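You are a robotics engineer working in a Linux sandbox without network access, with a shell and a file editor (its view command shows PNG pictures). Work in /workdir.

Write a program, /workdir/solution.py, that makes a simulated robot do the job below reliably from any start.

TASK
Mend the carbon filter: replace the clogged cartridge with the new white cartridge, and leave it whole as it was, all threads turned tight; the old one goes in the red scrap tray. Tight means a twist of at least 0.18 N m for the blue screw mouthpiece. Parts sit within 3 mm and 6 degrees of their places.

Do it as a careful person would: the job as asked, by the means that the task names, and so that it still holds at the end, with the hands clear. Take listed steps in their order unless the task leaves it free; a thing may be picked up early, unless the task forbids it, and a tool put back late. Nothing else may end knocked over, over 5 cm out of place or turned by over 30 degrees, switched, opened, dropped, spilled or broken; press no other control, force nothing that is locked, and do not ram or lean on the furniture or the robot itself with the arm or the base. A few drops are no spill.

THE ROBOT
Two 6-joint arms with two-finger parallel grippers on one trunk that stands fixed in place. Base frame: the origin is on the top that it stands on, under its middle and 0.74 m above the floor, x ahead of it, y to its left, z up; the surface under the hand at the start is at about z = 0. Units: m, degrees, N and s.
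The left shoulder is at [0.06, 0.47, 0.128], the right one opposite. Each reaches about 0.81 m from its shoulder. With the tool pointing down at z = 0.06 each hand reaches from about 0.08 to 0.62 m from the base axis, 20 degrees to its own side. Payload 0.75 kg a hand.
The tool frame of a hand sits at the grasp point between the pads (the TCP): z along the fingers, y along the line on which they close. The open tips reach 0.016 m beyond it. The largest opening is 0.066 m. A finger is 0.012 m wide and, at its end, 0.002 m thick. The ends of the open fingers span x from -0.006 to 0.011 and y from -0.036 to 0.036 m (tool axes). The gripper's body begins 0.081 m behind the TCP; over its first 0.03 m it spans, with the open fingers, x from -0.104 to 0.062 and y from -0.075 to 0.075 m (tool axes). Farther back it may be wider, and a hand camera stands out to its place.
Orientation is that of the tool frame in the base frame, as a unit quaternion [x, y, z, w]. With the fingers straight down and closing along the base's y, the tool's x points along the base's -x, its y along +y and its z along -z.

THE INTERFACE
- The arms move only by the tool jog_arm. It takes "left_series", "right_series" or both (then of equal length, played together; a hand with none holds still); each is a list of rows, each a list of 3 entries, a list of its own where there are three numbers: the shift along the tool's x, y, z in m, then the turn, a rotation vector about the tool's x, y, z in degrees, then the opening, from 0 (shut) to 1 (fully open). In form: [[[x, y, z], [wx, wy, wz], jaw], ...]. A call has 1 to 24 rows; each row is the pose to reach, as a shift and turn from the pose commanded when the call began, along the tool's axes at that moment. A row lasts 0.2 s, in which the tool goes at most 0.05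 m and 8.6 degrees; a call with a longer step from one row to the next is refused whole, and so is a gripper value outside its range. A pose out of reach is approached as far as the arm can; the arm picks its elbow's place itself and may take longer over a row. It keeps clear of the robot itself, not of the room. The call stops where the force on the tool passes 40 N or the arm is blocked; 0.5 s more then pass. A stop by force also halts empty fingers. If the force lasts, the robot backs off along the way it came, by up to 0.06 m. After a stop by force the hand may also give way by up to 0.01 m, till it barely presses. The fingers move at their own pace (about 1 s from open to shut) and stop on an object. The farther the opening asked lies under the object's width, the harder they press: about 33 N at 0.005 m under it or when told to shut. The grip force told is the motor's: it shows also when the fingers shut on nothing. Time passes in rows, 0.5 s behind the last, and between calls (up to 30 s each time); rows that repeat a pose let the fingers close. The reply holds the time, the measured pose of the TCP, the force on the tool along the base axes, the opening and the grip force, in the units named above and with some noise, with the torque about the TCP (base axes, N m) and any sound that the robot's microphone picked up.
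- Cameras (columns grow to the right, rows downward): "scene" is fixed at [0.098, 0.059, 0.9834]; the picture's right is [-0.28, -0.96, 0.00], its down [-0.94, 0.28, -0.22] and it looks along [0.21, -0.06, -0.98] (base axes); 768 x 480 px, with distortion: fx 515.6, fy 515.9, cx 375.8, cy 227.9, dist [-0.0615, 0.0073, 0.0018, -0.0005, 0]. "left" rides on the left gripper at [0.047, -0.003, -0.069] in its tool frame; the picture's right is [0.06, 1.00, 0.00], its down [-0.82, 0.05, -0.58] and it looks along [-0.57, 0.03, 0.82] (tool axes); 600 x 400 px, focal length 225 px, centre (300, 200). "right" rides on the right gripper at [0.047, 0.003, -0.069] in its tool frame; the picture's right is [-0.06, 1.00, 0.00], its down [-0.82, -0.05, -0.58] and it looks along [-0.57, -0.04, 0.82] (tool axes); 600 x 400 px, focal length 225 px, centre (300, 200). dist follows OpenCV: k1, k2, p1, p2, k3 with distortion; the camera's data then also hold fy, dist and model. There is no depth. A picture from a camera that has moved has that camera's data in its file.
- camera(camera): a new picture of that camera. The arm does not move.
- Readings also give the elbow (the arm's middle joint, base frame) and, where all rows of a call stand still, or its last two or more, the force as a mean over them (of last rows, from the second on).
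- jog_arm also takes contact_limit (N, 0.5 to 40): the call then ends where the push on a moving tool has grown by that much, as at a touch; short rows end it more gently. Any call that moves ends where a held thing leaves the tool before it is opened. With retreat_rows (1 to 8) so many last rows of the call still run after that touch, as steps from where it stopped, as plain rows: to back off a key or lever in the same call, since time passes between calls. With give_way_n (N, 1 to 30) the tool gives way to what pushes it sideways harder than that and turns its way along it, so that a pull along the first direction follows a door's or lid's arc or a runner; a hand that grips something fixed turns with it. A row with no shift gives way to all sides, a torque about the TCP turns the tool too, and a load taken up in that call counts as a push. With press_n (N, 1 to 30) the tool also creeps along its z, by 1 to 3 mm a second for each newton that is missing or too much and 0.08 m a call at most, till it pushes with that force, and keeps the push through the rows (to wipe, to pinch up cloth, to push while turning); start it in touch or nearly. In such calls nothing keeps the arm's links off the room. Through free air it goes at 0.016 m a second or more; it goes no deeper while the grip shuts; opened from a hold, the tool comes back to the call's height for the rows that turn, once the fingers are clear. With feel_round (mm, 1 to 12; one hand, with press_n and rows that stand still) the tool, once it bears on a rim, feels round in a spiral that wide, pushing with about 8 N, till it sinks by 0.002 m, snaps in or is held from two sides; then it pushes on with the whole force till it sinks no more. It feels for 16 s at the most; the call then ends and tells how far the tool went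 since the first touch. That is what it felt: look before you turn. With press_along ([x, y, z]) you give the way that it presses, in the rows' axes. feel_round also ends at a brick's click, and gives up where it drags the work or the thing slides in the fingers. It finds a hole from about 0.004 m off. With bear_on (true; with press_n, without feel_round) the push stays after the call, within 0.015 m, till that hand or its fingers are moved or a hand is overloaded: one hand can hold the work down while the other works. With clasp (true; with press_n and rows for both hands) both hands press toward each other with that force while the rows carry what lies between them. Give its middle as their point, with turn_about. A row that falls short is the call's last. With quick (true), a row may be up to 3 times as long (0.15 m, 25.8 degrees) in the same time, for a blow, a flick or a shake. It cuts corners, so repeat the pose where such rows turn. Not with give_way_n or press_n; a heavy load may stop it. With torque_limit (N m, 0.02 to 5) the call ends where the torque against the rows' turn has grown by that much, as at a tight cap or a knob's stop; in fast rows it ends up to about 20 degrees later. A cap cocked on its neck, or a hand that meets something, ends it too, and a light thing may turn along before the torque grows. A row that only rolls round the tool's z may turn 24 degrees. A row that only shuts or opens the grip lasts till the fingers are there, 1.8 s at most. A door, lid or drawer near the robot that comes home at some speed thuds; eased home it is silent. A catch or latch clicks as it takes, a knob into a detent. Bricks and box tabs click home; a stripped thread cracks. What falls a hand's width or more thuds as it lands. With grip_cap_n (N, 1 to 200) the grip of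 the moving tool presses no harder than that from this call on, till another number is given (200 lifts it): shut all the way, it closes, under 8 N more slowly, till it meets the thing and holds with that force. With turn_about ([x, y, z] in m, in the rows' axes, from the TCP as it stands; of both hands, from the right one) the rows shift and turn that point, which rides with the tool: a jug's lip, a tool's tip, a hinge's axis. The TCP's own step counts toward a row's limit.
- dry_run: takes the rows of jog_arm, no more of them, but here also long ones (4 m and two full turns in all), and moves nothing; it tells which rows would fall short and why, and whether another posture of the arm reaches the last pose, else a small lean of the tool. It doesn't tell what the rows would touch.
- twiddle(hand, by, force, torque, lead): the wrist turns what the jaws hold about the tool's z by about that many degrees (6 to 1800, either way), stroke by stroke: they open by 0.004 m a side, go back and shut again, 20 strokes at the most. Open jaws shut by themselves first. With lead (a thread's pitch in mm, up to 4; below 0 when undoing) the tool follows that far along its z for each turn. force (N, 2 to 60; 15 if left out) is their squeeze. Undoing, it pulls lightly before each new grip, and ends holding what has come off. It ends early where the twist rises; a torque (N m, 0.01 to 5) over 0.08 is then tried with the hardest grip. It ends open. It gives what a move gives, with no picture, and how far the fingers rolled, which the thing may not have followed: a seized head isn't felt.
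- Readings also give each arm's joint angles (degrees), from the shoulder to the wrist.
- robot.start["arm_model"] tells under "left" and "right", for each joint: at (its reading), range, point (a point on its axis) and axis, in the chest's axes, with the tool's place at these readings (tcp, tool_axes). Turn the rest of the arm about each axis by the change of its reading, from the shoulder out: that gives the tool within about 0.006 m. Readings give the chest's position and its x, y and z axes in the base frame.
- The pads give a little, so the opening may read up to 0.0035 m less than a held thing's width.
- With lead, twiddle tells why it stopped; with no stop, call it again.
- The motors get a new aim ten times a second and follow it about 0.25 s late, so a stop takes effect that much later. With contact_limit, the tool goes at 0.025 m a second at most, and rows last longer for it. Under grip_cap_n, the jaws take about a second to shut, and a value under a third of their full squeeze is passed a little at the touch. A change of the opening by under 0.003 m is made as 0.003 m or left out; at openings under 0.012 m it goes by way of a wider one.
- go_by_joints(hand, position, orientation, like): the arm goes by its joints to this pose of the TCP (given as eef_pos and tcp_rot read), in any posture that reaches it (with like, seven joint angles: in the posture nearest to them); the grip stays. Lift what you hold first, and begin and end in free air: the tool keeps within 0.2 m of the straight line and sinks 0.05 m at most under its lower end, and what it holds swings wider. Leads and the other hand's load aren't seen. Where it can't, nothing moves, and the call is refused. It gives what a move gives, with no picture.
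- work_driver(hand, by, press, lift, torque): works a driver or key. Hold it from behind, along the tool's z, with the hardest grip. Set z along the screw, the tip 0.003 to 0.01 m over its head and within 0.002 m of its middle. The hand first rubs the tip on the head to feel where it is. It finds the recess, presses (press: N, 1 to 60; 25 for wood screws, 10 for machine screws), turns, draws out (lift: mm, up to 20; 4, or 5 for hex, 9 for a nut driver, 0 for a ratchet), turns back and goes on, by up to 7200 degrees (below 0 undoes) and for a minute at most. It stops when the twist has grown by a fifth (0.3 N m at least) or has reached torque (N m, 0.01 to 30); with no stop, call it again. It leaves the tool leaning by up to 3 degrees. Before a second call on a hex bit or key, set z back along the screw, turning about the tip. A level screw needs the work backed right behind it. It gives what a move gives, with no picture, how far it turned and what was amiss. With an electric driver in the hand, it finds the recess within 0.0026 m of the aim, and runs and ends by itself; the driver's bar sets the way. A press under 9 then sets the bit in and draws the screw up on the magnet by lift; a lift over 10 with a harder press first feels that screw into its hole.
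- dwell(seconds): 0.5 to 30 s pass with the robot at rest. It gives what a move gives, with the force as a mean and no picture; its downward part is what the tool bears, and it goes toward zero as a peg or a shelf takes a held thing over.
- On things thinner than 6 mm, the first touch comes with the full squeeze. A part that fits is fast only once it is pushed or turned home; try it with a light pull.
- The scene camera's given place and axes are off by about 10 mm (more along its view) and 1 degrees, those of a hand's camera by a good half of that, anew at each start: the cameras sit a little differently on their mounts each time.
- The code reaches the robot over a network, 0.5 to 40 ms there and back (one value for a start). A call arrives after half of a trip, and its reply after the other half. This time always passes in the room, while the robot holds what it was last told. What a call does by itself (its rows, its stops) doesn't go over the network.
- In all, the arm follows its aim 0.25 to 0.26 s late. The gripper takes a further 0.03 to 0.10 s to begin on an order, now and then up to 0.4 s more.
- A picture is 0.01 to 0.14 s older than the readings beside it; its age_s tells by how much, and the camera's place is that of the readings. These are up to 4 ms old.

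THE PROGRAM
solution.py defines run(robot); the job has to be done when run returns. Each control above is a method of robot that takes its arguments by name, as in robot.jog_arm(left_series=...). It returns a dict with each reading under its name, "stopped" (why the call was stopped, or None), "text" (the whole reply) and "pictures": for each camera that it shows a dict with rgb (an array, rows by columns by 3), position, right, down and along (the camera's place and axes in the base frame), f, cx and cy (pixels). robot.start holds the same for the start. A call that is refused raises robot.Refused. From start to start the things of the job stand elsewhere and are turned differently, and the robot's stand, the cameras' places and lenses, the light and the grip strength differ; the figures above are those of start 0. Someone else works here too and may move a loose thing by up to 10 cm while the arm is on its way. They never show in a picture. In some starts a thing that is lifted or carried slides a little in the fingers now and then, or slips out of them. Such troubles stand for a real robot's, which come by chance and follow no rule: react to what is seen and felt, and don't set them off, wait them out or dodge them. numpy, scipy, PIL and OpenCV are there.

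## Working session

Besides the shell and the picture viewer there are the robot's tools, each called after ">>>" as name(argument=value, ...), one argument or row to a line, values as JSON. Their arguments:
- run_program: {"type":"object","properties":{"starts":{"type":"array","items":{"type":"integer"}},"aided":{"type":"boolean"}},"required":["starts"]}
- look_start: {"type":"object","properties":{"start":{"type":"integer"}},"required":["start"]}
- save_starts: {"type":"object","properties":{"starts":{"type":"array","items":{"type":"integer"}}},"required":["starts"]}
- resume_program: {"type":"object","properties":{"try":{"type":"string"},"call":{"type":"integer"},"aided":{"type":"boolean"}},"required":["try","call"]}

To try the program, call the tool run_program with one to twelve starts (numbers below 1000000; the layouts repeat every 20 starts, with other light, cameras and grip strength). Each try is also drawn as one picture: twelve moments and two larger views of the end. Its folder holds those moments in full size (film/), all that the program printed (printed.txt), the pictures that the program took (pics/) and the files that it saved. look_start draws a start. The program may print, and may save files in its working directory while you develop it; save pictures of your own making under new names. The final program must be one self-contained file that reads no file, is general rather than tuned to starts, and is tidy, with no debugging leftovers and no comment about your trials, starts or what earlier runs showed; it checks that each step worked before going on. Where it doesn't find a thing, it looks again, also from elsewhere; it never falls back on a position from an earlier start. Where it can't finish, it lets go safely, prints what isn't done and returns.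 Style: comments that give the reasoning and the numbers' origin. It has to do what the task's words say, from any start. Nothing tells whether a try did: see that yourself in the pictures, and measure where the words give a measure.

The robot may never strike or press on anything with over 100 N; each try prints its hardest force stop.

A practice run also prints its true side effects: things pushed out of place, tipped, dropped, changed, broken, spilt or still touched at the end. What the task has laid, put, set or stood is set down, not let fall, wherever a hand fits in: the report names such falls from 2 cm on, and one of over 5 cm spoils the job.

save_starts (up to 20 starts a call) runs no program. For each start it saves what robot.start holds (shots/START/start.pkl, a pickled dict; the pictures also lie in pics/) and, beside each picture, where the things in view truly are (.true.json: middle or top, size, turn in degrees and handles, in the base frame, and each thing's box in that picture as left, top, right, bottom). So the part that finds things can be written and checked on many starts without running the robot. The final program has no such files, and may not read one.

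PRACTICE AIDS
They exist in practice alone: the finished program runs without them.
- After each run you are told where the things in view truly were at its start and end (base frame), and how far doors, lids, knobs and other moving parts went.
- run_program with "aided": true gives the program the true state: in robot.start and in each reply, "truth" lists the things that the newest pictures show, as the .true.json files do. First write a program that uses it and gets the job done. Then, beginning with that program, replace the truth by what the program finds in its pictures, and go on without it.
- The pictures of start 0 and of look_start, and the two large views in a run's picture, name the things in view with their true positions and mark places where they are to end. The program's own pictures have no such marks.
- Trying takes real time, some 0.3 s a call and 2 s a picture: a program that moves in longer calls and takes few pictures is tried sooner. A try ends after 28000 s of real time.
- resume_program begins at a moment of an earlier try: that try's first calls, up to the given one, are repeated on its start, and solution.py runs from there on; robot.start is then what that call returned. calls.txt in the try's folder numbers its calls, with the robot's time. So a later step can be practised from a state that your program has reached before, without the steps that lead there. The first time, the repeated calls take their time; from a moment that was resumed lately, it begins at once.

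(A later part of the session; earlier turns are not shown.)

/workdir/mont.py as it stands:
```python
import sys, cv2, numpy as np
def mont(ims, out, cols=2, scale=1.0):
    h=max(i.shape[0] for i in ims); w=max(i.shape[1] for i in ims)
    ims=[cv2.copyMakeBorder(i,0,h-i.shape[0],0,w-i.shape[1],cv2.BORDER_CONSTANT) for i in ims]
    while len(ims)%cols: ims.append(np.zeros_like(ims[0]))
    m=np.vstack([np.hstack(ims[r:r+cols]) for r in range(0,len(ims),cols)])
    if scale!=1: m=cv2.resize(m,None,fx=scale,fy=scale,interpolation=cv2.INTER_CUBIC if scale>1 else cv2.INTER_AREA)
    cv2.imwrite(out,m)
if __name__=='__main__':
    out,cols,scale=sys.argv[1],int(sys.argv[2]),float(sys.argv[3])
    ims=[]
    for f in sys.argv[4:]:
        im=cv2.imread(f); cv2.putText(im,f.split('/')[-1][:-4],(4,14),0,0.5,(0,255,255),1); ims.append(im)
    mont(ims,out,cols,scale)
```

```bash
cd /workdir && cat src/5_job.py; cat src/dev.py; cat rep.py
```

```text
# ---------------------------------------------------------------- the job

ON_ROD, IN_TRAY, ASIDE = 'on the rod', 'in the scrap tray', 'aside'
STROKE = 240  # degrees; the wrist rolls 175 each way
# The pads then cover the mouthpiece's skirt all along the thread, and the tips clear the dome.
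SCREW_HEIGHT = TIGHT_SEAT + 0.0215


class Stuck(Retry):
    """A part does not come off the rod."""


class Job(Bench):
    def __init__(self, robot):
        super().__init__(robot)
        self.hold = None  # bottom and axis of the carried part, in the tool frame
        self.route = None  # where it goes, and the hand's attitude there
        self.tight_height = TIGHT_SEAT  # as the hand camera measures it

    # ------------------------------------------------------------ carrying

    def in_hand(self, view):
        """Bottom and axis of the held part in the tool frame; it may have slid in the fingers."""
        part, (p, R) = view.arm.held, view.tool
        base, axis = p + R @ self.hold[0], R @ self.hold[1]
        seen = view.fit(part, base, axis, height=0.0015, tilt=1)
        q0 = seen.quality  #DEV
        shifts = np.mgrid[-6:7, -1:2, -14:5].reshape(3, -1).T / 1000 @ np.array([R[:, 0], R[:, 1], axis])
        tilted = [turn(R[:, 1] * np.radians(angle)) @ axis for angle in (0, -6, 6)]
        slid = max((view.fit(part, view.search(part, base + shifts, a), a, height=0.005, tilt=3)
                    for a in tilted), key=lambda seen: seen.quality)
        has_slid = slid.quality > max(seen.quality + 0.12, SEEN)
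        if has_slid or seen.quality > 0.4:
            seen = slid if has_slid else seen
            base, axis = seen.base, seen.axis
        hold = R.T @ (base - p), R.T @ axis
        log('  hand', part.name, round(q0, 2), round(slid.quality, 2), 'SLID' * int(has_slid), mm(hold[0] - self.hold[0]), np.degrees(hold[1] - self.hold[1]).round(1))  #DEV
        if has_slid or np.linalg.norm(hold[0] - self.hold[0]) > 0.0015:
            self.hold = hold
        return hold

    def check_place(self, arm, part):
        """Looks whether a part stands where it was thought to, and takes its exact place."""
        view, base = arm.look(), self.places[part]
        if self.on_rod(base):
            self.find_foot(view)
        else:
            seen = view.find(part, square(base, 0.014, 0.001), height=0.002)
            log('  place', part.name, mm(seen.base - base), round(seen.quality, 2))  #DEV
            if seen.quality < SEEN:
                raise Retry(f'the {part.name} is not where it was')
            self.places[part] = at(seen.base, BOARD)
        return self.places[part]

    def pick(self, arm, part, R):
        base = self.places[part]
        hover = self.top(part, base) + 0.03
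        arm.grip(FULL_OPENING)
        self.travel(arm, at(base, hover), R)
        base = self.check_place(arm, part)
        arm.grip(part.opening)
        arm.settle(at(base, hover), R, within=0.0015)
        if not arm.move(base + UP * part.grasp, R, careful=True):
            raise Retry(f'the fingers do not get round the {part.name}')
        base = self.check_place(arm, part)
        arm.settle(base + UP * part.grasp, R, within=0.001)
        arm.grip(0)
        arm.held = part
        arm.relax()
        view = arm.look()
        seen = view.find(part, square(at(arm.p, base[2]), 0.005, 0.001, (-0.002, 0, 0.002)))
        log('  held', part.name, arm.opening, round(seen.quality, 2), mm(seen.base - base), mm(arm.p - base))  #DEV
        self.hold = arm.R.T @ ((seen.base if seen.quality > SEEN else base) - arm.p), arm.R.T @ UP
        lift = (CARRY_HEIGHT if self.on_rod(base) else 0.04) - base[2]
        if not arm.move(at(base, arm.p[2] + lift), R, careful=True):
            self.lower(arm, base, R)
            raise Stuck(f'the {part.name} does not come up')

    def upright(self, R):
        """The attitude next to R in which the held part stands upright."""
        return turn(np.cross(R @ self.hold[1], UP)) @ R

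    def lower(self, arm, base, R):
        """Lowers the held part till it rests at base, and only then lets go of it."""
        part = arm.held
        for press in (0.002, 0.005):
            bottom, _ = self.in_hand(arm.look())
            arm.move(base - R @ bottom - UP * press, R, careful=True)
            bottom, _ = self.in_hand(arm.look())
            gap = (arm.p + arm.R @ bottom - base)[2]
            log('  lower', part.name, mm(arm.p + arm.R @ bottom - base))  #DEV
            if gap < 0.002:
                break
        if gap > 0.0035:
            raise Retry(f'the {part.name} does not go down')
        arm.held, self.places[part] = None, base
        self.let_go(arm, part)

    def let_go(self, arm, part):
        arm.grip(max(part.opening, arm.opening))
        clear = at(arm.p, max(arm.p[2], self.top(part, self.places[part]) + 0.03))
        arm.move(clear, arm.R if arm.reaches(clear, arm.R, spare=0) else None, careful=True)
        arm.grip(FULL_OPENING)

    def set_down(self, arm, base, R):
        part = arm.held
        if self.in_tray(base):
            self.travel(arm, at(base, self.safe_height(arm)))
            base = self.tray = self.check_tray(arm.look())
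        self.travel(arm, base + UP * (part.grasp + 0.035), self.upright(R))
        self.lower(arm, base, self.upright(R))
        if not self.in_tray(base):
            self.check_place(arm, part)

    def check_tray(self, view):
        tray, share = view.find_tray()
        log('  tray', mm(tray - self.tray) if share else None, round(share, 2))  #DEV
        if share > 0.7 and apart(tray, self.tray) < 0.03:
            return tray
        if share > 0.2 and apart(tray, self.tray) > 0.03:
            self.tray = tray
            raise Retry('the scrap tray has been moved')
        return self.tray

    def thread_on(self, arm, R):
        """Puts the held part on the rod. Its hole catches the tip from about 2 mm off."""
        part = arm.held

        def hole():
            view = arm.look()
            self.find_foot(view)
            bottom, axis = self.in_hand(view)
            return bottom + part.hole * axis

        self.in_hand(arm.look())
        # Should the tip be missed, the next aims lie round the first.
        for nudge in np.array([[0, 0, 0], [1, 0, 0], [-1, 0, 0], [0, 1, 0], [0, -1, 0]]) * 0.0013:
            upright = self.upright(R)
            self.travel(arm, at(self.foot, CARRY_HEIGHT) - upright @ self.hold[0], upright)
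            point = hole()
            arm.settle(at(self.foot, CARRY_HEIGHT + part.hole), upright, 0.0015, point)
            arm.move(at(self.foot, ROD_TIP + 0.006) - upright @ point, upright, careful=True)
            for _ in range(3):
                point = hole()
                aim = at(self.foot + R @ nudge, ROD_TIP + 0.004)
                if apart(arm.p + arm.R @ point, aim) < 0.0005:
                    break
                arm.settle(aim, upright, 0.0003, point)
            truth('aim', self, arm, part)  #DEV
            arm.sink((arm.p + arm.R @ point)[2] - ROD_TIP + 0.006)
            point = hole()
            log('  entered', part.name, mm(arm.p + arm.R @ point - at(self.foot, ROD_TIP)))  #DEV
            if (arm.p + arm.R @ point)[2] < ROD_TIP - 0.003:
                return self.lower(arm, at(self.foot, part.seat), upright)
            print(f'The {part.name} missed the rod.')
            arm.move(at(self.foot, CARRY_HEIGHT) - upright @ self.hold[0], upright, careful=True)
        raise Retry(f'the {part.name} does not go on the rod')

    def where(self, part):
        base = self.places[part]
        return ON_ROD if self.on_rod(base) else IN_TRAY if self.in_tray(base) else ASIDE

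    def next_leg(self, part, goal):
        """Target, arm and attitudes for a part's next move. Where no arm reaches both ends, the
        part is stood between them for the other arm."""
        source = self.places[part]
        target = {ON_ROD: at(self.foot, part.seat), IN_TRAY: self.tray}.get(goal)
        plan = None if target is None else self.plan(part, source, target)
        if plan:
            return (target, *plan)
        for spot in self.free_spots(part):
            plan = self.plan(part, source, spot)
            if plan and (target is None or self.plan(part, spot, target)):
                return (spot, *plan)
        raise Trouble(f'no arm can bring the {part.name} {goal}')

    def unload(self, arm):
        """Stands the held part on a free spot."""
        part = arm.held
        arm.move(at(arm.p, max(arm.p[2], self.safe_height(arm))), arm.R, careful=True)
        lean = np.degrees(np.arcsin(self.hold[1][0]))
        for spot in self.free_spots(part):
            R = self.attitude(arm, part, spot, lean)
            if R is not None:
                return self.set_down(arm, spot, R)
        raise Trouble(f'there is no room to put the {part.name} down')

    def recover(self, arm, part):
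        """Gets back to empty hands and a known place for the part."""
        if arm.held:
            self.unload(arm)
            return
        if arm.p[2] < TRAVEL_HEIGHT:
            arm.grip(part.opening)
            arm.move(arm.p + UP * 0.05, arm.R if arm.reaches(arm.p + UP * 0.05, arm.R) else None)
        arm.grip(FULL_OPENING)
        if not self.look_for(part):
            # It can only have dropped back along the rod; taking it there will tell.
            self.places[part] = at(self.foot, part.seat)

    def bring(self, part, goal):
        """Moves a part to its goal, starting anew from wherever it is when a step fails."""
        arm, failed = None, False
        for _ in range(10):
            try:
                if failed:
                    self.recover(arm, part)
                    failed = False
                    if goal == ASIDE == self.where(part):
                        return
                target, arm, here, there = self.next_leg(part, goal)
                log('BRING', part.name, goal, arm.name, self.places[part], target, 't', arm.reply['time'], 'lean', np.degrees(np.arccos(-here[2, 2])).round(), 'roll', [np.degrees(np.arctan2(*(R[:2, 1] @ arm.axes_for(p)[:2, :2]))).round() for R, p in ((here, self.places[part]), (there, target))])  #DEV
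                self.pick(arm, part, here)
                if self.on_rod(target):
                    self.thread_on(arm, there)
                else:
                    self.set_down(arm, target, there)
                if self.where(part) == goal:
                    return
            except Stuck:
                raise
            except Retry as why:
                print(f'Starting a step anew: {why}.')
                log('RETRY', why, arm.reply['time'], arm.p)  #DEV
                failed = True
        raise Trouble(f'the {part.name} could not be brought {goal}')

    # ------------------------------------------------------------ screwing

    def see_mouthpiece(self, arm):
        view = arm.look()
        heights = np.arange(-0.002, 0.0101, 0.001)
        seen = view.find(MOUTHPIECE, square(at(self.foot, TIGHT_SEAT), 0.006, 0.001, heights), height=0.005)
        log('  mouth', mm(seen.base - at(arm.p, 0)), round(seen.quality, 2), mm(arm.p[2]))  #DEV
        truth('screw', self, arm, MOUTHPIECE)  #DEV
        if seen.quality < SEEN:
            raise Retry('the mouthpiece is not on the rod')
        return seen.base

    def take_mouthpiece(self):
        """Sets the open fingers round the mouthpiece, with the wrist's axis on the rod's."""
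        arm = self.nearest_arm(self.foot)
        arm.grip(FULL_OPENING)
        self.travel(arm, at(self.foot, TRAVEL_HEIGHT))
        self.find_foot(arm.look())
        arm.grip(MOUTHPIECE.opening)
        arm.settle(at(self.foot, TRAVEL_HEIGHT - 0.01), arm.easy_axes(arm.p), within=0.002)
        if not arm.move(at(self.foot, SCREW_HEIGHT), arm.axes_for(self.foot), careful=True):
            raise Retry('the fingers do not get round the mouthpiece')
        self.centre(arm)
        return arm

    def centre(self, arm):
        """Strokes off the axis would drag the loose filter about."""
        self.find_foot(arm.look())
        arm.settle(at(self.see_mouthpiece(arm), SCREW_HEIGHT), arm.axes_for(self.foot), within=0.0004)

    def swing_back(self, arm, way):
        """Opens after a stroke and rolls back for the next. Returns the mouthpiece's height."""
        arm.grip(MOUTHPIECE.width + 0.011)
        arm.roll(-way * STROKE / 2)
        base = self.see_mouthpiece(arm)
        if apart(base, arm.p) > 0.001:
            self.centre(arm)
        arm.roll(-way * STROKE / 2)
        return base[2]

    @staticmethod
    def pinch(arm):
        arm.grip(MOUTHPIECE.width - 0.01)

    def unscrew(self):
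        """Turns till the mouthpiece no longer rises; on its thread it gains 0.8 mm a stroke."""
        arm = self.take_mouthpiece()
        heights = [self.see_mouthpiece(arm)[2]]
        if heights[0] < TIGHT_SEAT + 0.002:
            self.tight_height = heights[0]
        arm.roll(-STROKE / 2)
        for _ in range(24):
            self.pinch(arm)
            arm.roll(STROKE)
            heights.append(self.swing_back(arm, 1))
            if len(heights) > 3 and heights[-1] > MOUTHPIECE.seat - 0.003 and heights[-1] < heights[-4] + 0.001:
                break
        else:
            raise Trouble('the mouthpiece does not come loose')
        arm.roll(STROKE / 2)
        self.let_go(arm, MOUTHPIECE)

    def screw_on(self):
        arm = self.take_mouthpiece()
        left = self.see_mouthpiece(arm)[2] - self.tight_height
        arm.roll(STROKE / 2)
        for _ in range(24):
            self.pinch(arm)
            # Whole strokes only while the seat is two of them away: a fast one ends too late.
            if left > 0.0018:
                if arm.roll(-STROKE, torque_limit=0.15):
                    raise Retry('the mouthpiece turns hard')
            elif self.feel_home(arm):
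                break
            left = self.swing_back(arm, -1) - self.tight_height
        else:
            raise Trouble('the mouthpiece does not get tight')
        arm.grip(MOUTHPIECE.opening)
        self.let_go(arm, MOUTHPIECE)

    def feel_home(self, arm):
        """One stroke in small steps. Says whether the mouthpiece got tight in it.

        The wrist's friction reads as 0.06 N m. From the seat on the twist grows by 0.013 N m a
        degree, and at a reading of about 0.35 the whole filter would turn on the board. A
        reading of 0.29 is thus safe, and well over the 0.18 asked for."""
        for _ in range(STROKE // 6):
            arm.roll(-6)
            if arm.reading['torque'][2] > 0.17:
                break
        else:
            return False
        twists = [arm.reading['torque'][2]]
        while len(twists) < 8 and np.mean(twists[-2:]) < 0.285:
            arm.roll(-3)
            twists.append(arm.reading['torque'][2])
        log('  twists', np.array(twists))  #DEV
        truth('tight', self, arm, MOUTHPIECE)  #DEV
        if max(twists) < 0.25:
            raise Retry('the mouthpiece is not tight yet')
        return True

    # ------------------------------------------------------------ the whole

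    def mend(self):
        self.survey()
        self.unscrew()
        for part in (MOUTHPIECE, DOME, SCREEN):
            self.bring(part, ASIDE)
        self.bring(CLOGGED, IN_TRAY)
        for part in (WHITE, SCREEN, DOME, MOUTHPIECE):
            self.bring(part, ON_ROD)
        self.screw_on()


def run(robot):
    job = Job(robot)
    try:
        job.mend()
        print('The filter is mended.')
    except Trouble as why:
        print(f'Not done: {why}.')
    finally:  #DEV
        dump()  #DEV
    for arm in job.arms:
        job.home(arm)
import pickle,sys
LOGF=open('log.txt','w'); PICS=[]; CREEP=[]; MOVES=[]; TRUTH={}
def log(*a):
    with np.printoptions(suppress=True,precision=4,linewidth=200): print(*a,file=LOGF,flush=True)
def keep(arm,reply):
    f=sys._getframe(2); tag=f.f_code.co_name+'<'+f.f_back.f_code.co_name
    T={t['name']:t for t in reply.get('truth',[])}; TRUTH.update(T)
    PICS.append(dict(tag=tag,arm=arm.name,pic=reply['pictures'][arm.name],tcp=arm.p,tR=arm.R,q=arm.q,errors=arm.errors.copy(),mount=(arm.mount.p,arm.mount.R,arm.mount.lens),truth=T,all=dict(TRUTH),width=arm.opening,held=arm.held.name if arm.held else None,time=arm.reply['time']))
def dump(**kw): pickle.dump(PICS,open('pics.pkl','wb')); pickle.dump(dict(creep=CREEP,moves=MOVES,**kw),open('misc.pkl','wb'))
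def mm(x): return (np.asarray(x)*1000).round(1)
NAMES={'mouthpiece':'blue screw mouthpiece','glass dome':'glass filter dome','brass screen':'brass filter screen'}
def truth(tag,job,arm,part):
    t=TRUTH.get(NAMES.get(part.name,part.name)); f=TRUTH.get('steel filter foot')
    if t and f: log('   true',tag,t['centre'],t['yaw'],t['tilt'],'foot',f['centre'][:2],f['yaw'])
import sys,glob,re,numpy as np
np.set_printoptions(suppress=True,precision=1,linewidth=200)
def nums(s): return np.array([float(x) for x in re.findall(r'-?\d+\.?\d*(?:e-?\d+)?',s)])
S=[];E=[];F=[];H={};Lo=[];Pl=[]
for d in sorted(glob.glob(f'runs/{sys.argv[1]}*'),key=lambda d:int(d.split('start')[1])):
    try: T=open(d+'/log.txt').read().splitlines()
    except: continue
    ent=[nums(l[l.index('['):]) for l in T if l.startswith('  entered')]
    tw=[l[9:] for l in T if l.startswith('  twists')]
    st=[nums(l) for l in T if l.startswith('  settle')]; S+=st; E+=ent
    F+=[nums(l) for l in T if l.startswith('  foot')]; Lo+=[nums(l[l.index('['):]) for l in T if l.startswith('  lower')]; Pl+=[nums(l[l.index('['):]) for l in T if l.startswith('  place')]
    print(d[5:],'legs',sum(l.startswith('BRING') for l in T),'creeps',int(sum(s[0] for s in st)),'entered',np.array([e[2] for e in ent]),tw)
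    for l in T:
        if l.startswith(('RETRY','STOP','look_for','TOPPLE')) or 'SLID' in l: print('      ',l[:150])
for n,A in (('entered',E),('foot',F),('lower',Lo),('place',Pl)):
    if A:
        A=np.array([a[:4] if n in('foot','place') else a[:3] for a in A]); print(n,len(A),'xy 50/90/100',np.percentile(np.hypot(A[:,0],A[:,1]),[50,90,100]),'z',np.percentile(A[:,2],[0,10,50,90,100]),'q',np.percentile(A[:,-1]*100,[0,5,50]) if A.shape[1]>3 else '')
S=np.array(S); print('settle n',np.percentile(S[:,0],[50,90,100]),'angle',np.percentile(S[:,7],[50,90,100]))
```

```bash
cd /workdir && python3 rep.py 027; grep -l "does not go down" runs/027*/log.txt; grep -n -B22 -A3 "screen does not go down" runs/027*/log.txt | cut -d/ -f3- | cut -c1-170 | head -40
```

```text
027_start0 legs 10 creeps 48 entered [ -6.6  -9.6 -11.2  -5.4] ['[0.21 0.31 0.36]']
       RETRY the filter is not to be seen 491.4 [0.3525 0.0481 0.0618]
       look_for clogged cartridge [0.352  0.0489 0.18  ] [ 0.2665 -0.0144  0.006 ] 0.29
       look_for clogged cartridge [0.452  0.0489 0.22  ] [ 0.7016 -0.1684  0.0109] 0.33
       look_for clogged cartridge [0.3829 0.144  0.22  ] [ 0.2683 -0.0038  0.0077] 0.43
       look_for clogged cartridge [0.2711 0.1077 0.22  ] [ 0.2548 -0.002   0.0107] 0.33
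       look_for clogged cartridge [ 0.2711 -0.0098  0.22  ] [0.2702 0.1973 0.0115] 0.33
       look_for clogged cartridge [ 0.3829 -0.0462  0.22  ] [0.282  0.1933 0.0117] 0.25
       look_for clogged cartridge [0.352  0.2689 0.25  ] [ 0.2586 -0.0044  0.0103] 0.19
       look_for clogged cartridge [0.1965 0.2045 0.25  ] [0.2397 0.0012 0.0095] 0.47
       look_for clogged cartridge [0.132  0.0489 0.25  ] [ 0.1514 -0.3506  0.0111] 0.24
       look_for clogged cartridge [ 0.1965 -0.1066  0.25  ] [0.0303 0.0236 0.0107] 0.19
       look_for clogged cartridge [ 0.352  -0.1711  0.25  ] [ 0.2638 -0.051   0.0113] 0.19
027_start1 legs 9 creeps 95 entered [-10.   -6.1  -6.7  -4.6  -4.6] ['[0.2  0.2  0.28 0.28 0.32]']
       RETRY the brass screen does not go down 1095.7 [ 0.2531 -0.0019  0.1203]
027_start4 legs 8 creeps 97 entered [-7.9 -6.9 -7.  -5.2] ['[0.24 0.3  0.28]']
       STOP right stopped in row 9 (right hand): the held thing left the tool; the commanded pose is now the measured one False [0.2051 0.0296 0.1518]
       RETRY the brass screen is not in the fingers 457.5 [0.2051 0.0296 0.1518]
       look_for brass screen [ 0.3046 -0.0486  0.18  ] [0.2035 0.0303 0.0124] 1.0
027_start11 legs 8 creeps 148 entered [-8.9 -6.2 -5.8 -5.6] ['[0.28 0.31]']
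027_start13 legs 9 creeps 89 entered [-7.  -6.5 -9.7 -5.5] ['[0.23 0.25 0.33]']
       RETRY the white cartridge is not where it was 676.8 [ 0.1192 -0.202   0.0793]
       look_for white cartridge [ 0.1194 -0.2024  0.18  ] [ 0.1566 -0.2477  0.0128] 0.98
027_start14 legs 4 creeps 12 entered [] []
       RETRY the clogged cartridge does not go down 581.5 [0.3652 0.0343 0.0444]
       RETRY a place is out of reach of the right arm 581.5 [0.3652 0.0343 0.0444]
       RETRY a place is out of reach of the right arm 581.5 [0.3652 0.0343 0.0444]
       RETRY a place is out of reach of the right arm 581.5 [0.3652 0.0343 0.0444]
       RETRY a place is out of reach of the right arm 581.5 [0.3652 0.0343 0.0444]
       RETRY a place is out of reach of the right arm 581.5 [0.3652 0.0343 0.0444]
       RETRY a place is out of reach of the right arm 581.5 [0.3652 0.0343 0.0444]
       RETRY a place is out of reach of the right arm 581.5 [0.3652 0.0343 0.0444]
       RETRY a place is out of reach of the right arm 581.5 [0.3652 0.0343 0.0444]
       RETRY a place is out of reach of the right arm 581.5 [0.3652 0.0343 0.0444]
entered 21 xy 50/90/100 [1.  1.6 2.3] z [-11.2  -9.7  -6.6  -5.2  -4.6] q 
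foot 180 xy 50/90/100 [0.4 1.5 3.3] z [0. 0. 0. 0. 0.] q [41. 45. 59.]
lower 53 xy 50/90/100 [1.1 2.8 4.4] z [-1.3 -0.8  0.4  3.6 30.2] q 
place 64 xy 50/90/100 [ 0.4  2.4 13. ] z [-1.4 -1.  -0.2  0.6  0.9] q [ 1.  82.3 98. ]
settle n [ 2.  7. 14.] angle [0.4 0.8 2.2]
runs/027_start1/log.txt
runs/027_start14/log.txt
log.txt-150-  settle 1 [-1.  -0.5  1.2] [ 0.2 -0.4  0.5] 0.43
log.txt-151-  held brass screen 0.0157 1.0 [ 0.3  0.1 -0.6] [ 0.3  0.5 19.1]
log.txt-152-  hand brass screen 1.0 1.0  [ 0.1  0.1 -0.1] [-0.5 -0.1  0. ]
log.txt-153-  foot [-0.7 -0.2  0. ] 0.68 42
log.txt-154-  hand brass screen 1.0 1.0  [0.  0.3 0.3] [-1.  -0.2  0. ]
log.txt-155-  settle 0 [ 0.8 -0.3 -0.1] [ 1.3 -0.2 -1.1] 0.72
log.txt-156-  foot [-0.2 -0.2  0. ] 0.75 47
log.txt-157-  hand brass screen 1.0 1.0  [0.  0.2 0.2] [-0.9 -0.1  0. ]
log.txt-158-  settle 13 [-0.4  3.4 -4.7] [-0.2  0.  -0.6] 0.37
log.txt-159-  foot [-0.1  0.1  0. ] 0.7 43
log.txt-160-  hand brass screen 1.0 1.0  [0.  0.2 0.2] [-1.  -0.2  0. ]
log.txt-161-   true aim [0.255, 0.002, 0.129] -89.0 0 foot [0.267, 0.002] -89.0
log.txt-162-  sink 10.5 12.0 11.5
log.txt-163-  foot [-0.2 -0.4  0. ] 0.68 40
log.txt-164-  hand brass screen 1.0 1.0  [0.  0.2 0.1] [-0.9 -0.1  0. ]
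log.txt-165-  entered brass screen [ 0.8 -0.8 -6.1]
log.txt-166-  hand brass screen 1.0 1.0  [0.  0.2 0.1] [-0.9 -0.1  0. ]
log.txt-167-  hand brass screen 1.0 1.0  [0.1 0.2 0.1] [-0.8 -0.1  0. ]
log.txt-168-  lower brass screen [ 0.7 -0.8 30.2]
log.txt-169-  hand brass screen 1.0 1.0  [0.  0.2 0.2] [-0.8 -0.1  0. ]
log.txt-170-  hand brass screen 1.0 1.0  [0.1 0.2 0.2] [-1. -0.  0.]
log.txt-171-  lower brass screen [ 0.7 -0.7 29.4]
log.txt:172:RETRY the brass screen does not go down 1095.7 [ 0.2531 -0.0019  0.1203]
log.txt-173-  hand brass screen 1.0 1.0  [0.2 0.1 0.1] [-0.8 -0.   0. ]
log.txt-174-  hand brass screen 1.0 1.0  [ 0.2  0.  -0.2] [-0.7 -0.2  0. ]
log.txt-175-  lower brass screen [ 1.8  1.  -0.3]
```

```bash
cd /workdir && for s in 0 4 11; do echo == $s; grep -E "true (screw|tight)|twists" runs/027_start$s/log.txt | awk '{ $1=$1 };1' | cut -c1-110 | awk 'NR%3==1 || /tight/' ; done
```

```text
== 0
true screw [0.355, 0.052, 0.121] -90.0 0 foot [0.366, 0.052] -90.0
true screw [0.355, 0.052, 0.122] 19.0 0 foot [0.366, 0.052] -90.0
true screw [0.355, 0.052, 0.125] 16.0 0 foot [0.366, 0.052] -90.0
true screw [0.355, 0.052, 0.127] 12.0 0 foot [0.366, 0.052] -90.0
true screw [0.355, 0.052, 0.128] 9.0 0 foot [0.366, 0.052] -89.0
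true screw [0.355, 0.052, 0.128] -117.0 0 foot [0.366, 0.052] -90.0
true screw [0.353, 0.053, 0.126] 124.0 0 foot [0.364, 0.053] -92.0
true screw [0.352, 0.054, 0.125] 7.0 0 foot [0.363, 0.053] -93.0
true screw [0.352, 0.054, 0.122] 10.0 0 foot [0.363, 0.053] -94.0
twists [0.21 0.31 0.36]
true tight [0.352, 0.054, 0.121] -105.0 0 foot [0.363, 0.053] -94.0
== 4
true screw [0.305, -0.048, 0.121] -90.0 0 foot [0.316, -0.048] -90.0
true screw [0.305, -0.048, 0.122] 27.0 0 foot [0.316, -0.048] -90.0
true screw [0.305, -0.048, 0.124] 145.0 0 foot [0.316, -0.048] -90.0
true screw [0.305, -0.048, 0.126] 143.0 0 foot [0.316, -0.048] -90.0
true screw [0.305, -0.048, 0.128] 140.0 0 foot [0.316, -0.048] -90.0
true screw [0.305, -0.048, 0.128] -100.0 0 foot [0.316, -0.048] -90.0
true screw [0.305, -0.049, 0.127] 19.0 0 foot [0.317, -0.049] -91.0
true screw [0.305, -0.052, 0.126] -97.0 0 foot [0.316, -0.053] -96.0
true screw [0.304, -0.054, 0.125] 22.0 0 foot [0.315, -0.055] -98.0
true screw [0.304, -0.055, 0.123] -96.0 0 foot [0.315, -0.057] -99.0
true screw [0.303, -0.055, 0.121] -94.0 0 foot [0.314, -0.057] -102.0
true tight [0.303, -0.055, 0.121] -94.0 0 foot [0.314, -0.057] -102.0
== 11
true screw [0.355, 0.002, 0.121] -90.0 0 foot [0.366, 0.002] -90.0
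true screw [0.355, 0.004, 0.121] 146.0 0 foot [0.366, 0.006] -81.0
true screw [0.355, 0.004, 0.124] 144.0 0 foot [0.366, 0.006] -81.0
true screw [0.355, 0.004, 0.126] 139.0 0 foot [0.366, 0.006] -80.0
true screw [0.355, 0.004, 0.128] 137.0 0 foot [0.366, 0.006] -80.0
true screw [0.354, 0.004, 0.128] 15.0 0 foot [0.366, 0.006] -80.0
true screw [0.354, 0.003, 0.126] -98.0 0 foot [0.365, 0.005] -80.0
true screw [0.354, 0.003, 0.124] -95.0 0 foot [0.365, 0.005] -80.0
true screw [0.354, 0.004, 0.122] 147.0 0 foot [0.365, 0.005] -82.0
true screw [0.353, 0.005, 0.121] 29.0 0 foot [0.364, 0.006] -84.0
true tight [0.353, 0.005, 0.121] 29.0 0 foot [0.364, 0.006] -84.0
```

```bash
cd /workdir && tail -62 runs/027_start4/log.txt | grep -v "^  foot" | cut -c1-120 | sed 's/  */ /g'; for d in runs/02[4-7]*; do echo $d $(grep "true screw" $d/log.txt | head -5 | awk '{print $NF}'); done
```

```text
 hand mouthpiece 0.81 0.81 [-0.1 0. 0.1] [ 0.2 -0.1 0. ]
 settle 2 [-0.7 -1.1 -0.3] [-0.2 -0.5 -0.3] 0.13
 hand mouthpiece 0.8 0.8 [-0.1 0. 0.1] [ 0.1 -0.1 0. ]
 settle 2 [ 0.4 0.5 -0.3] [-0.2 -0. 0.2] 0.29
 true aim [0.305, -0.047, 0.138] -101.0 0 foot [0.316, -0.048] -90.0
 sink 9.8 20.0 9.2
 hand mouthpiece 0.82 0.82 [-0.1 -0. 0.1] [ 1.4 -0. 0. ]
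 entered mouthpiece [-0.5 -1.8 -5.2]
 hand mouthpiece 0.81 0.83 [-0.1 -0. 0.2] [ 1.4 -0. 0. ]
 hand mouthpiece 0.82 0.82 [-0.1 -0.1 0.2] [1.4 0. 0. ]
 lower mouthpiece [-0.6 -1.7 0.4]
 settle 0 [0.1 1.3 2. ] [0.1 1.8 2. ] 1.12
 mouth [ -1.4 0.2 110.6] 0.84 124.1
 true screw [0.305, -0.048, 0.128] -100.0 0 foot [0.316, -0.048] -90.0
 settle 2 [-1.4 0.2 0.4] [-0.3 -0.2 -0.4] 1.09
 mouth [ -0. -0.5 110.7] 0.83 124.9
 true screw [0.305, -0.048, 0.128] -100.0 0 foot [0.316, -0.048] -90.0
 mouth [ 0.1 -1. 109.8] 0.86 124.6
 true screw [0.305, -0.049, 0.127] 19.0 0 foot [0.317, -0.049] -91.0
 mouth [ 0.1 -1.1 109.9] 0.84 124.6
 true screw [0.305, -0.049, 0.127] 19.0 0 foot [0.317, -0.049] -91.0
 settle 2 [ 0.1 -1.1 -0.1] [ 0.1 -0.3 -0.1] 1.19
 mouth [ -0.6 -1.5 109.2] 0.82 123.7
 true screw [0.305, -0.051, 0.127] 140.0 0 foot [0.317, -0.051] -93.0
 mouth [ -0.7 -1.7 109.2] 0.83 123.7
 true screw [0.305, -0.051, 0.127] 140.0 0 foot [0.317, -0.051] -93.0
 settle 2 [-0.7 -1.7 0.8] [-0.1 0.1 0.4] 1.03
 mouth [ -0.5 -1.4 108.5] 0.84 123.2
 true screw [0.305, -0.052, 0.126] -97.0 0 foot [0.316, -0.053] -96.0
 mouth [ -0.6 -1.4 108.5] 0.84 123.2
 true screw [0.305, -0.052, 0.126] -97.0 0 foot [0.316, -0.053] -96.0
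 settle 2 [-0.6 -1.4 1.3] [-0.1 -0.4 0.5] 0.9
 mouth [ -1. -2.3 107.3] 0.82 124.6
 true screw [0.304, -0.054, 0.125] 22.0 0 foot [0.315, -0.055] -98.0
 mouth [ -1. -2.3 107.3] 0.83 124.6
 true screw [0.304, -0.054, 0.125] 22.0 0 foot [0.315, -0.055] -98.0
 settle 3 [-1. -2.3 -0.1] [0.2 0.1 0.5] 0.85
 mouth [ -0.3 -0.2 106.8] 0.84 124.0
 true screw [0.304, -0.055, 0.124] 143.0 0 foot [0.315, -0.057] -99.0
 mouth [ -1. -0.7 105.9] 0.8 124.0
 true screw [0.304, -0.055, 0.123] -96.0 0 foot [0.315, -0.057] -99.0
 mouth [ -0.3 -0.6 105.9] 0.82 124.0
 true screw [0.304, -0.055, 0.123] -96.0 0 foot [0.315, -0.057] -99.0
 settle 3 [-0.3 -0.6 0.5] [ 0. -0.1 -0.1] 0.77
 mouth [ -0.4 -0.2 105. ] 0.82 124.5
 true screw [0.304, -0.056, 0.122] 23.0 0 foot [0.315, -0.057] -100.0
 mouth [ -0.6 -0.2 104.2] 0.83 124.3
 true screw [0.304, -0.056, 0.122] 148.0 0 foot [0.315, -0.058] -100.0
 mouth [ -0.6 -0. 103. ] 0.83 123.4
 true screw [0.303, -0.055, 0.121] -94.0 0 foot [0.314, -0.057] -102.0
 twists [0.24 0.3 0.28]
 true tight [0.303, -0.055, 0.121] -94.0 0 foot [0.314, -0.057] -102.0
runs/024_start3
runs/025_start3 -90.0 -90.0 -90.0 -90.0 -90.0
runs/026_start3
runs/027_start0 -90.0 -90.0 -90.0 -90.0 -90.0
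runs/027_start1 -90.0 -90.0 -90.0 -90.0 -90.0
runs/027_start11 -90.0 -90.0 -81.0 -81.0 -81.0
runs/027_start13 -90.0 -90.0 -90.0 -89.0 -89.0
runs/027_start14 -90.0 -90.0 -90.0 -90.0 -90.0
runs/027_start4 -90.0 -90.0 -90.0 -90.0 -90.0
```

```bash
cd /workdir && ls runs/027_start4 runs/027_start4/film | head -40; cat h.py; cat show.py
```

```text
runs/027_start4:
bare.png
calls.txt
film
film.png
log.txt
misc.pkl
pics
pics.pkl
printed.txt
solution.py

runs/027_start4/film:
00_0s.png
01_49s.png
02_98s.png
03_159s.png
04_249s.png
05_384s.png
06_625s.png
07_792s.png
08_987s.png
09_1224s.png
10_1513s.png
11_1772s.png
import pickle,glob,numpy as np,cv2,sys
from mont import mont
np.set_printoptions(suppress=True,precision=2,linewidth=200)
for f in ['1_base','1_kit','2_view']: exec(open(f'/workdir/src/{f}.py').read())
class FA:
    def __init__(s,p): s.mount=Camera(*p['mount']); s.q=p['q']; s.opening=p['width']; s.errors=None; s.P=(p['tcp'],p['tR'])
    def true_pose(s,q,e): return s.P
def V(p): return View(p['pic'],FA(p))
def load(pat):
    for f in sorted(glob.glob(f'/workdir/runs/{pat}/pics.pkl')): yield f.split('/')[-2],pickle.load(open(f,'rb'))
def draw(v,part,s,half=None,size=300,txt=''):
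    m=v.pixels(s.base+s.axis*part.height/2); d=np.linalg.norm(s.base+s.axis*part.height/2-v.p)
    h=int((half or max(.03,.6*max(part.width,part.height)))/d*260); k=size/(2*h)
    im=cv2.resize(cv2.getRectSubPix(np.clip(v.rgb*1.3,0,255).astype(np.uint8)[...,::-1].copy(),(2*h,2*h),tuple(map(float,m))),(size,size),interpolation=cv2.INTER_CUBIC)
    T=lambda e:tuple(((e-m)*k+size/2-.5).round().astype(int))
    for ring,E in zip(part.rings,s.edges):
        uv,nn,ok=v.outline(ring,s.base,s.axis,72)
        for e in uv[ok]: cv2.circle(im,T(e),0,(0,255,255),-1)
        for e in E: cv2.circle(im,T(e),1,(0,0,255),-1)
    cv2.putText(im,txt+' %.2f'%s.quality,(3,12),0,.42,(255,255,255)); return im
def grid(c,r,step,z=(0,)):
    g=np.arange(-r,r+1e-9,step); return np.array([[x,y,h] for x in g for y in g for h in z])+c
PARTS=dict(zip(('blue screw mouthpiece','glass filter dome','brass filter screen','clogged cartridge','white cartridge'),(MOUTHPIECE,DOME,SCREEN,CLOGGED,WHITE)))
import sys,pickle,glob,cv2,numpy as np
from mont import mont
# show.py run cols scale crop(x0,y0,x1,y1|-) idx...
run=sorted(glob.glob(f'runs/*{sys.argv[1]}*'))[-1]
P=pickle.load(open(run+'/pics.pkl','rb'))
cols,scale=int(sys.argv[2]),float(sys.argv[3]); crop=[0,0,600,400] if sys.argv[4]=='-' else list(map(int,sys.argv[4].split(',')))
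sel=[]
for a in sys.argv[5:]:
    if ':' in a: lo,hi=a.split(':'); sel+=list(range(len(P)))[int(lo or 0):int(hi) if hi else None]
    elif a.lstrip('-').isdigit(): sel.append(int(a)%len(P))
    else: sel+=[i for i,p in enumerate(P) if p['tag']==a]
ims=[]
for i in sel:
    im=P[i]['pic']['rgb'][crop[1]:crop[3],crop[0]:crop[2],::-1]
    im=cv2.resize(im,None,fx=scale,fy=scale,interpolation=cv2.INTER_CUBIC if scale>1 else cv2.INTER_AREA)
    for E in P[i].get('marks',[]):
        for e in E: cv2.circle(im,tuple(((np.array(e)-crop[:2]+.5)*scale-.5).round().astype(int)),1,(0,0,255),-1)
    cv2.putText(im,f"{i} {P[i]['tag']} {P[i]['arm'][0]}",(4,14),0,0.5,(0,255,255),1); ims.append(im)
mont(ims,'v/m.png',cols)
```

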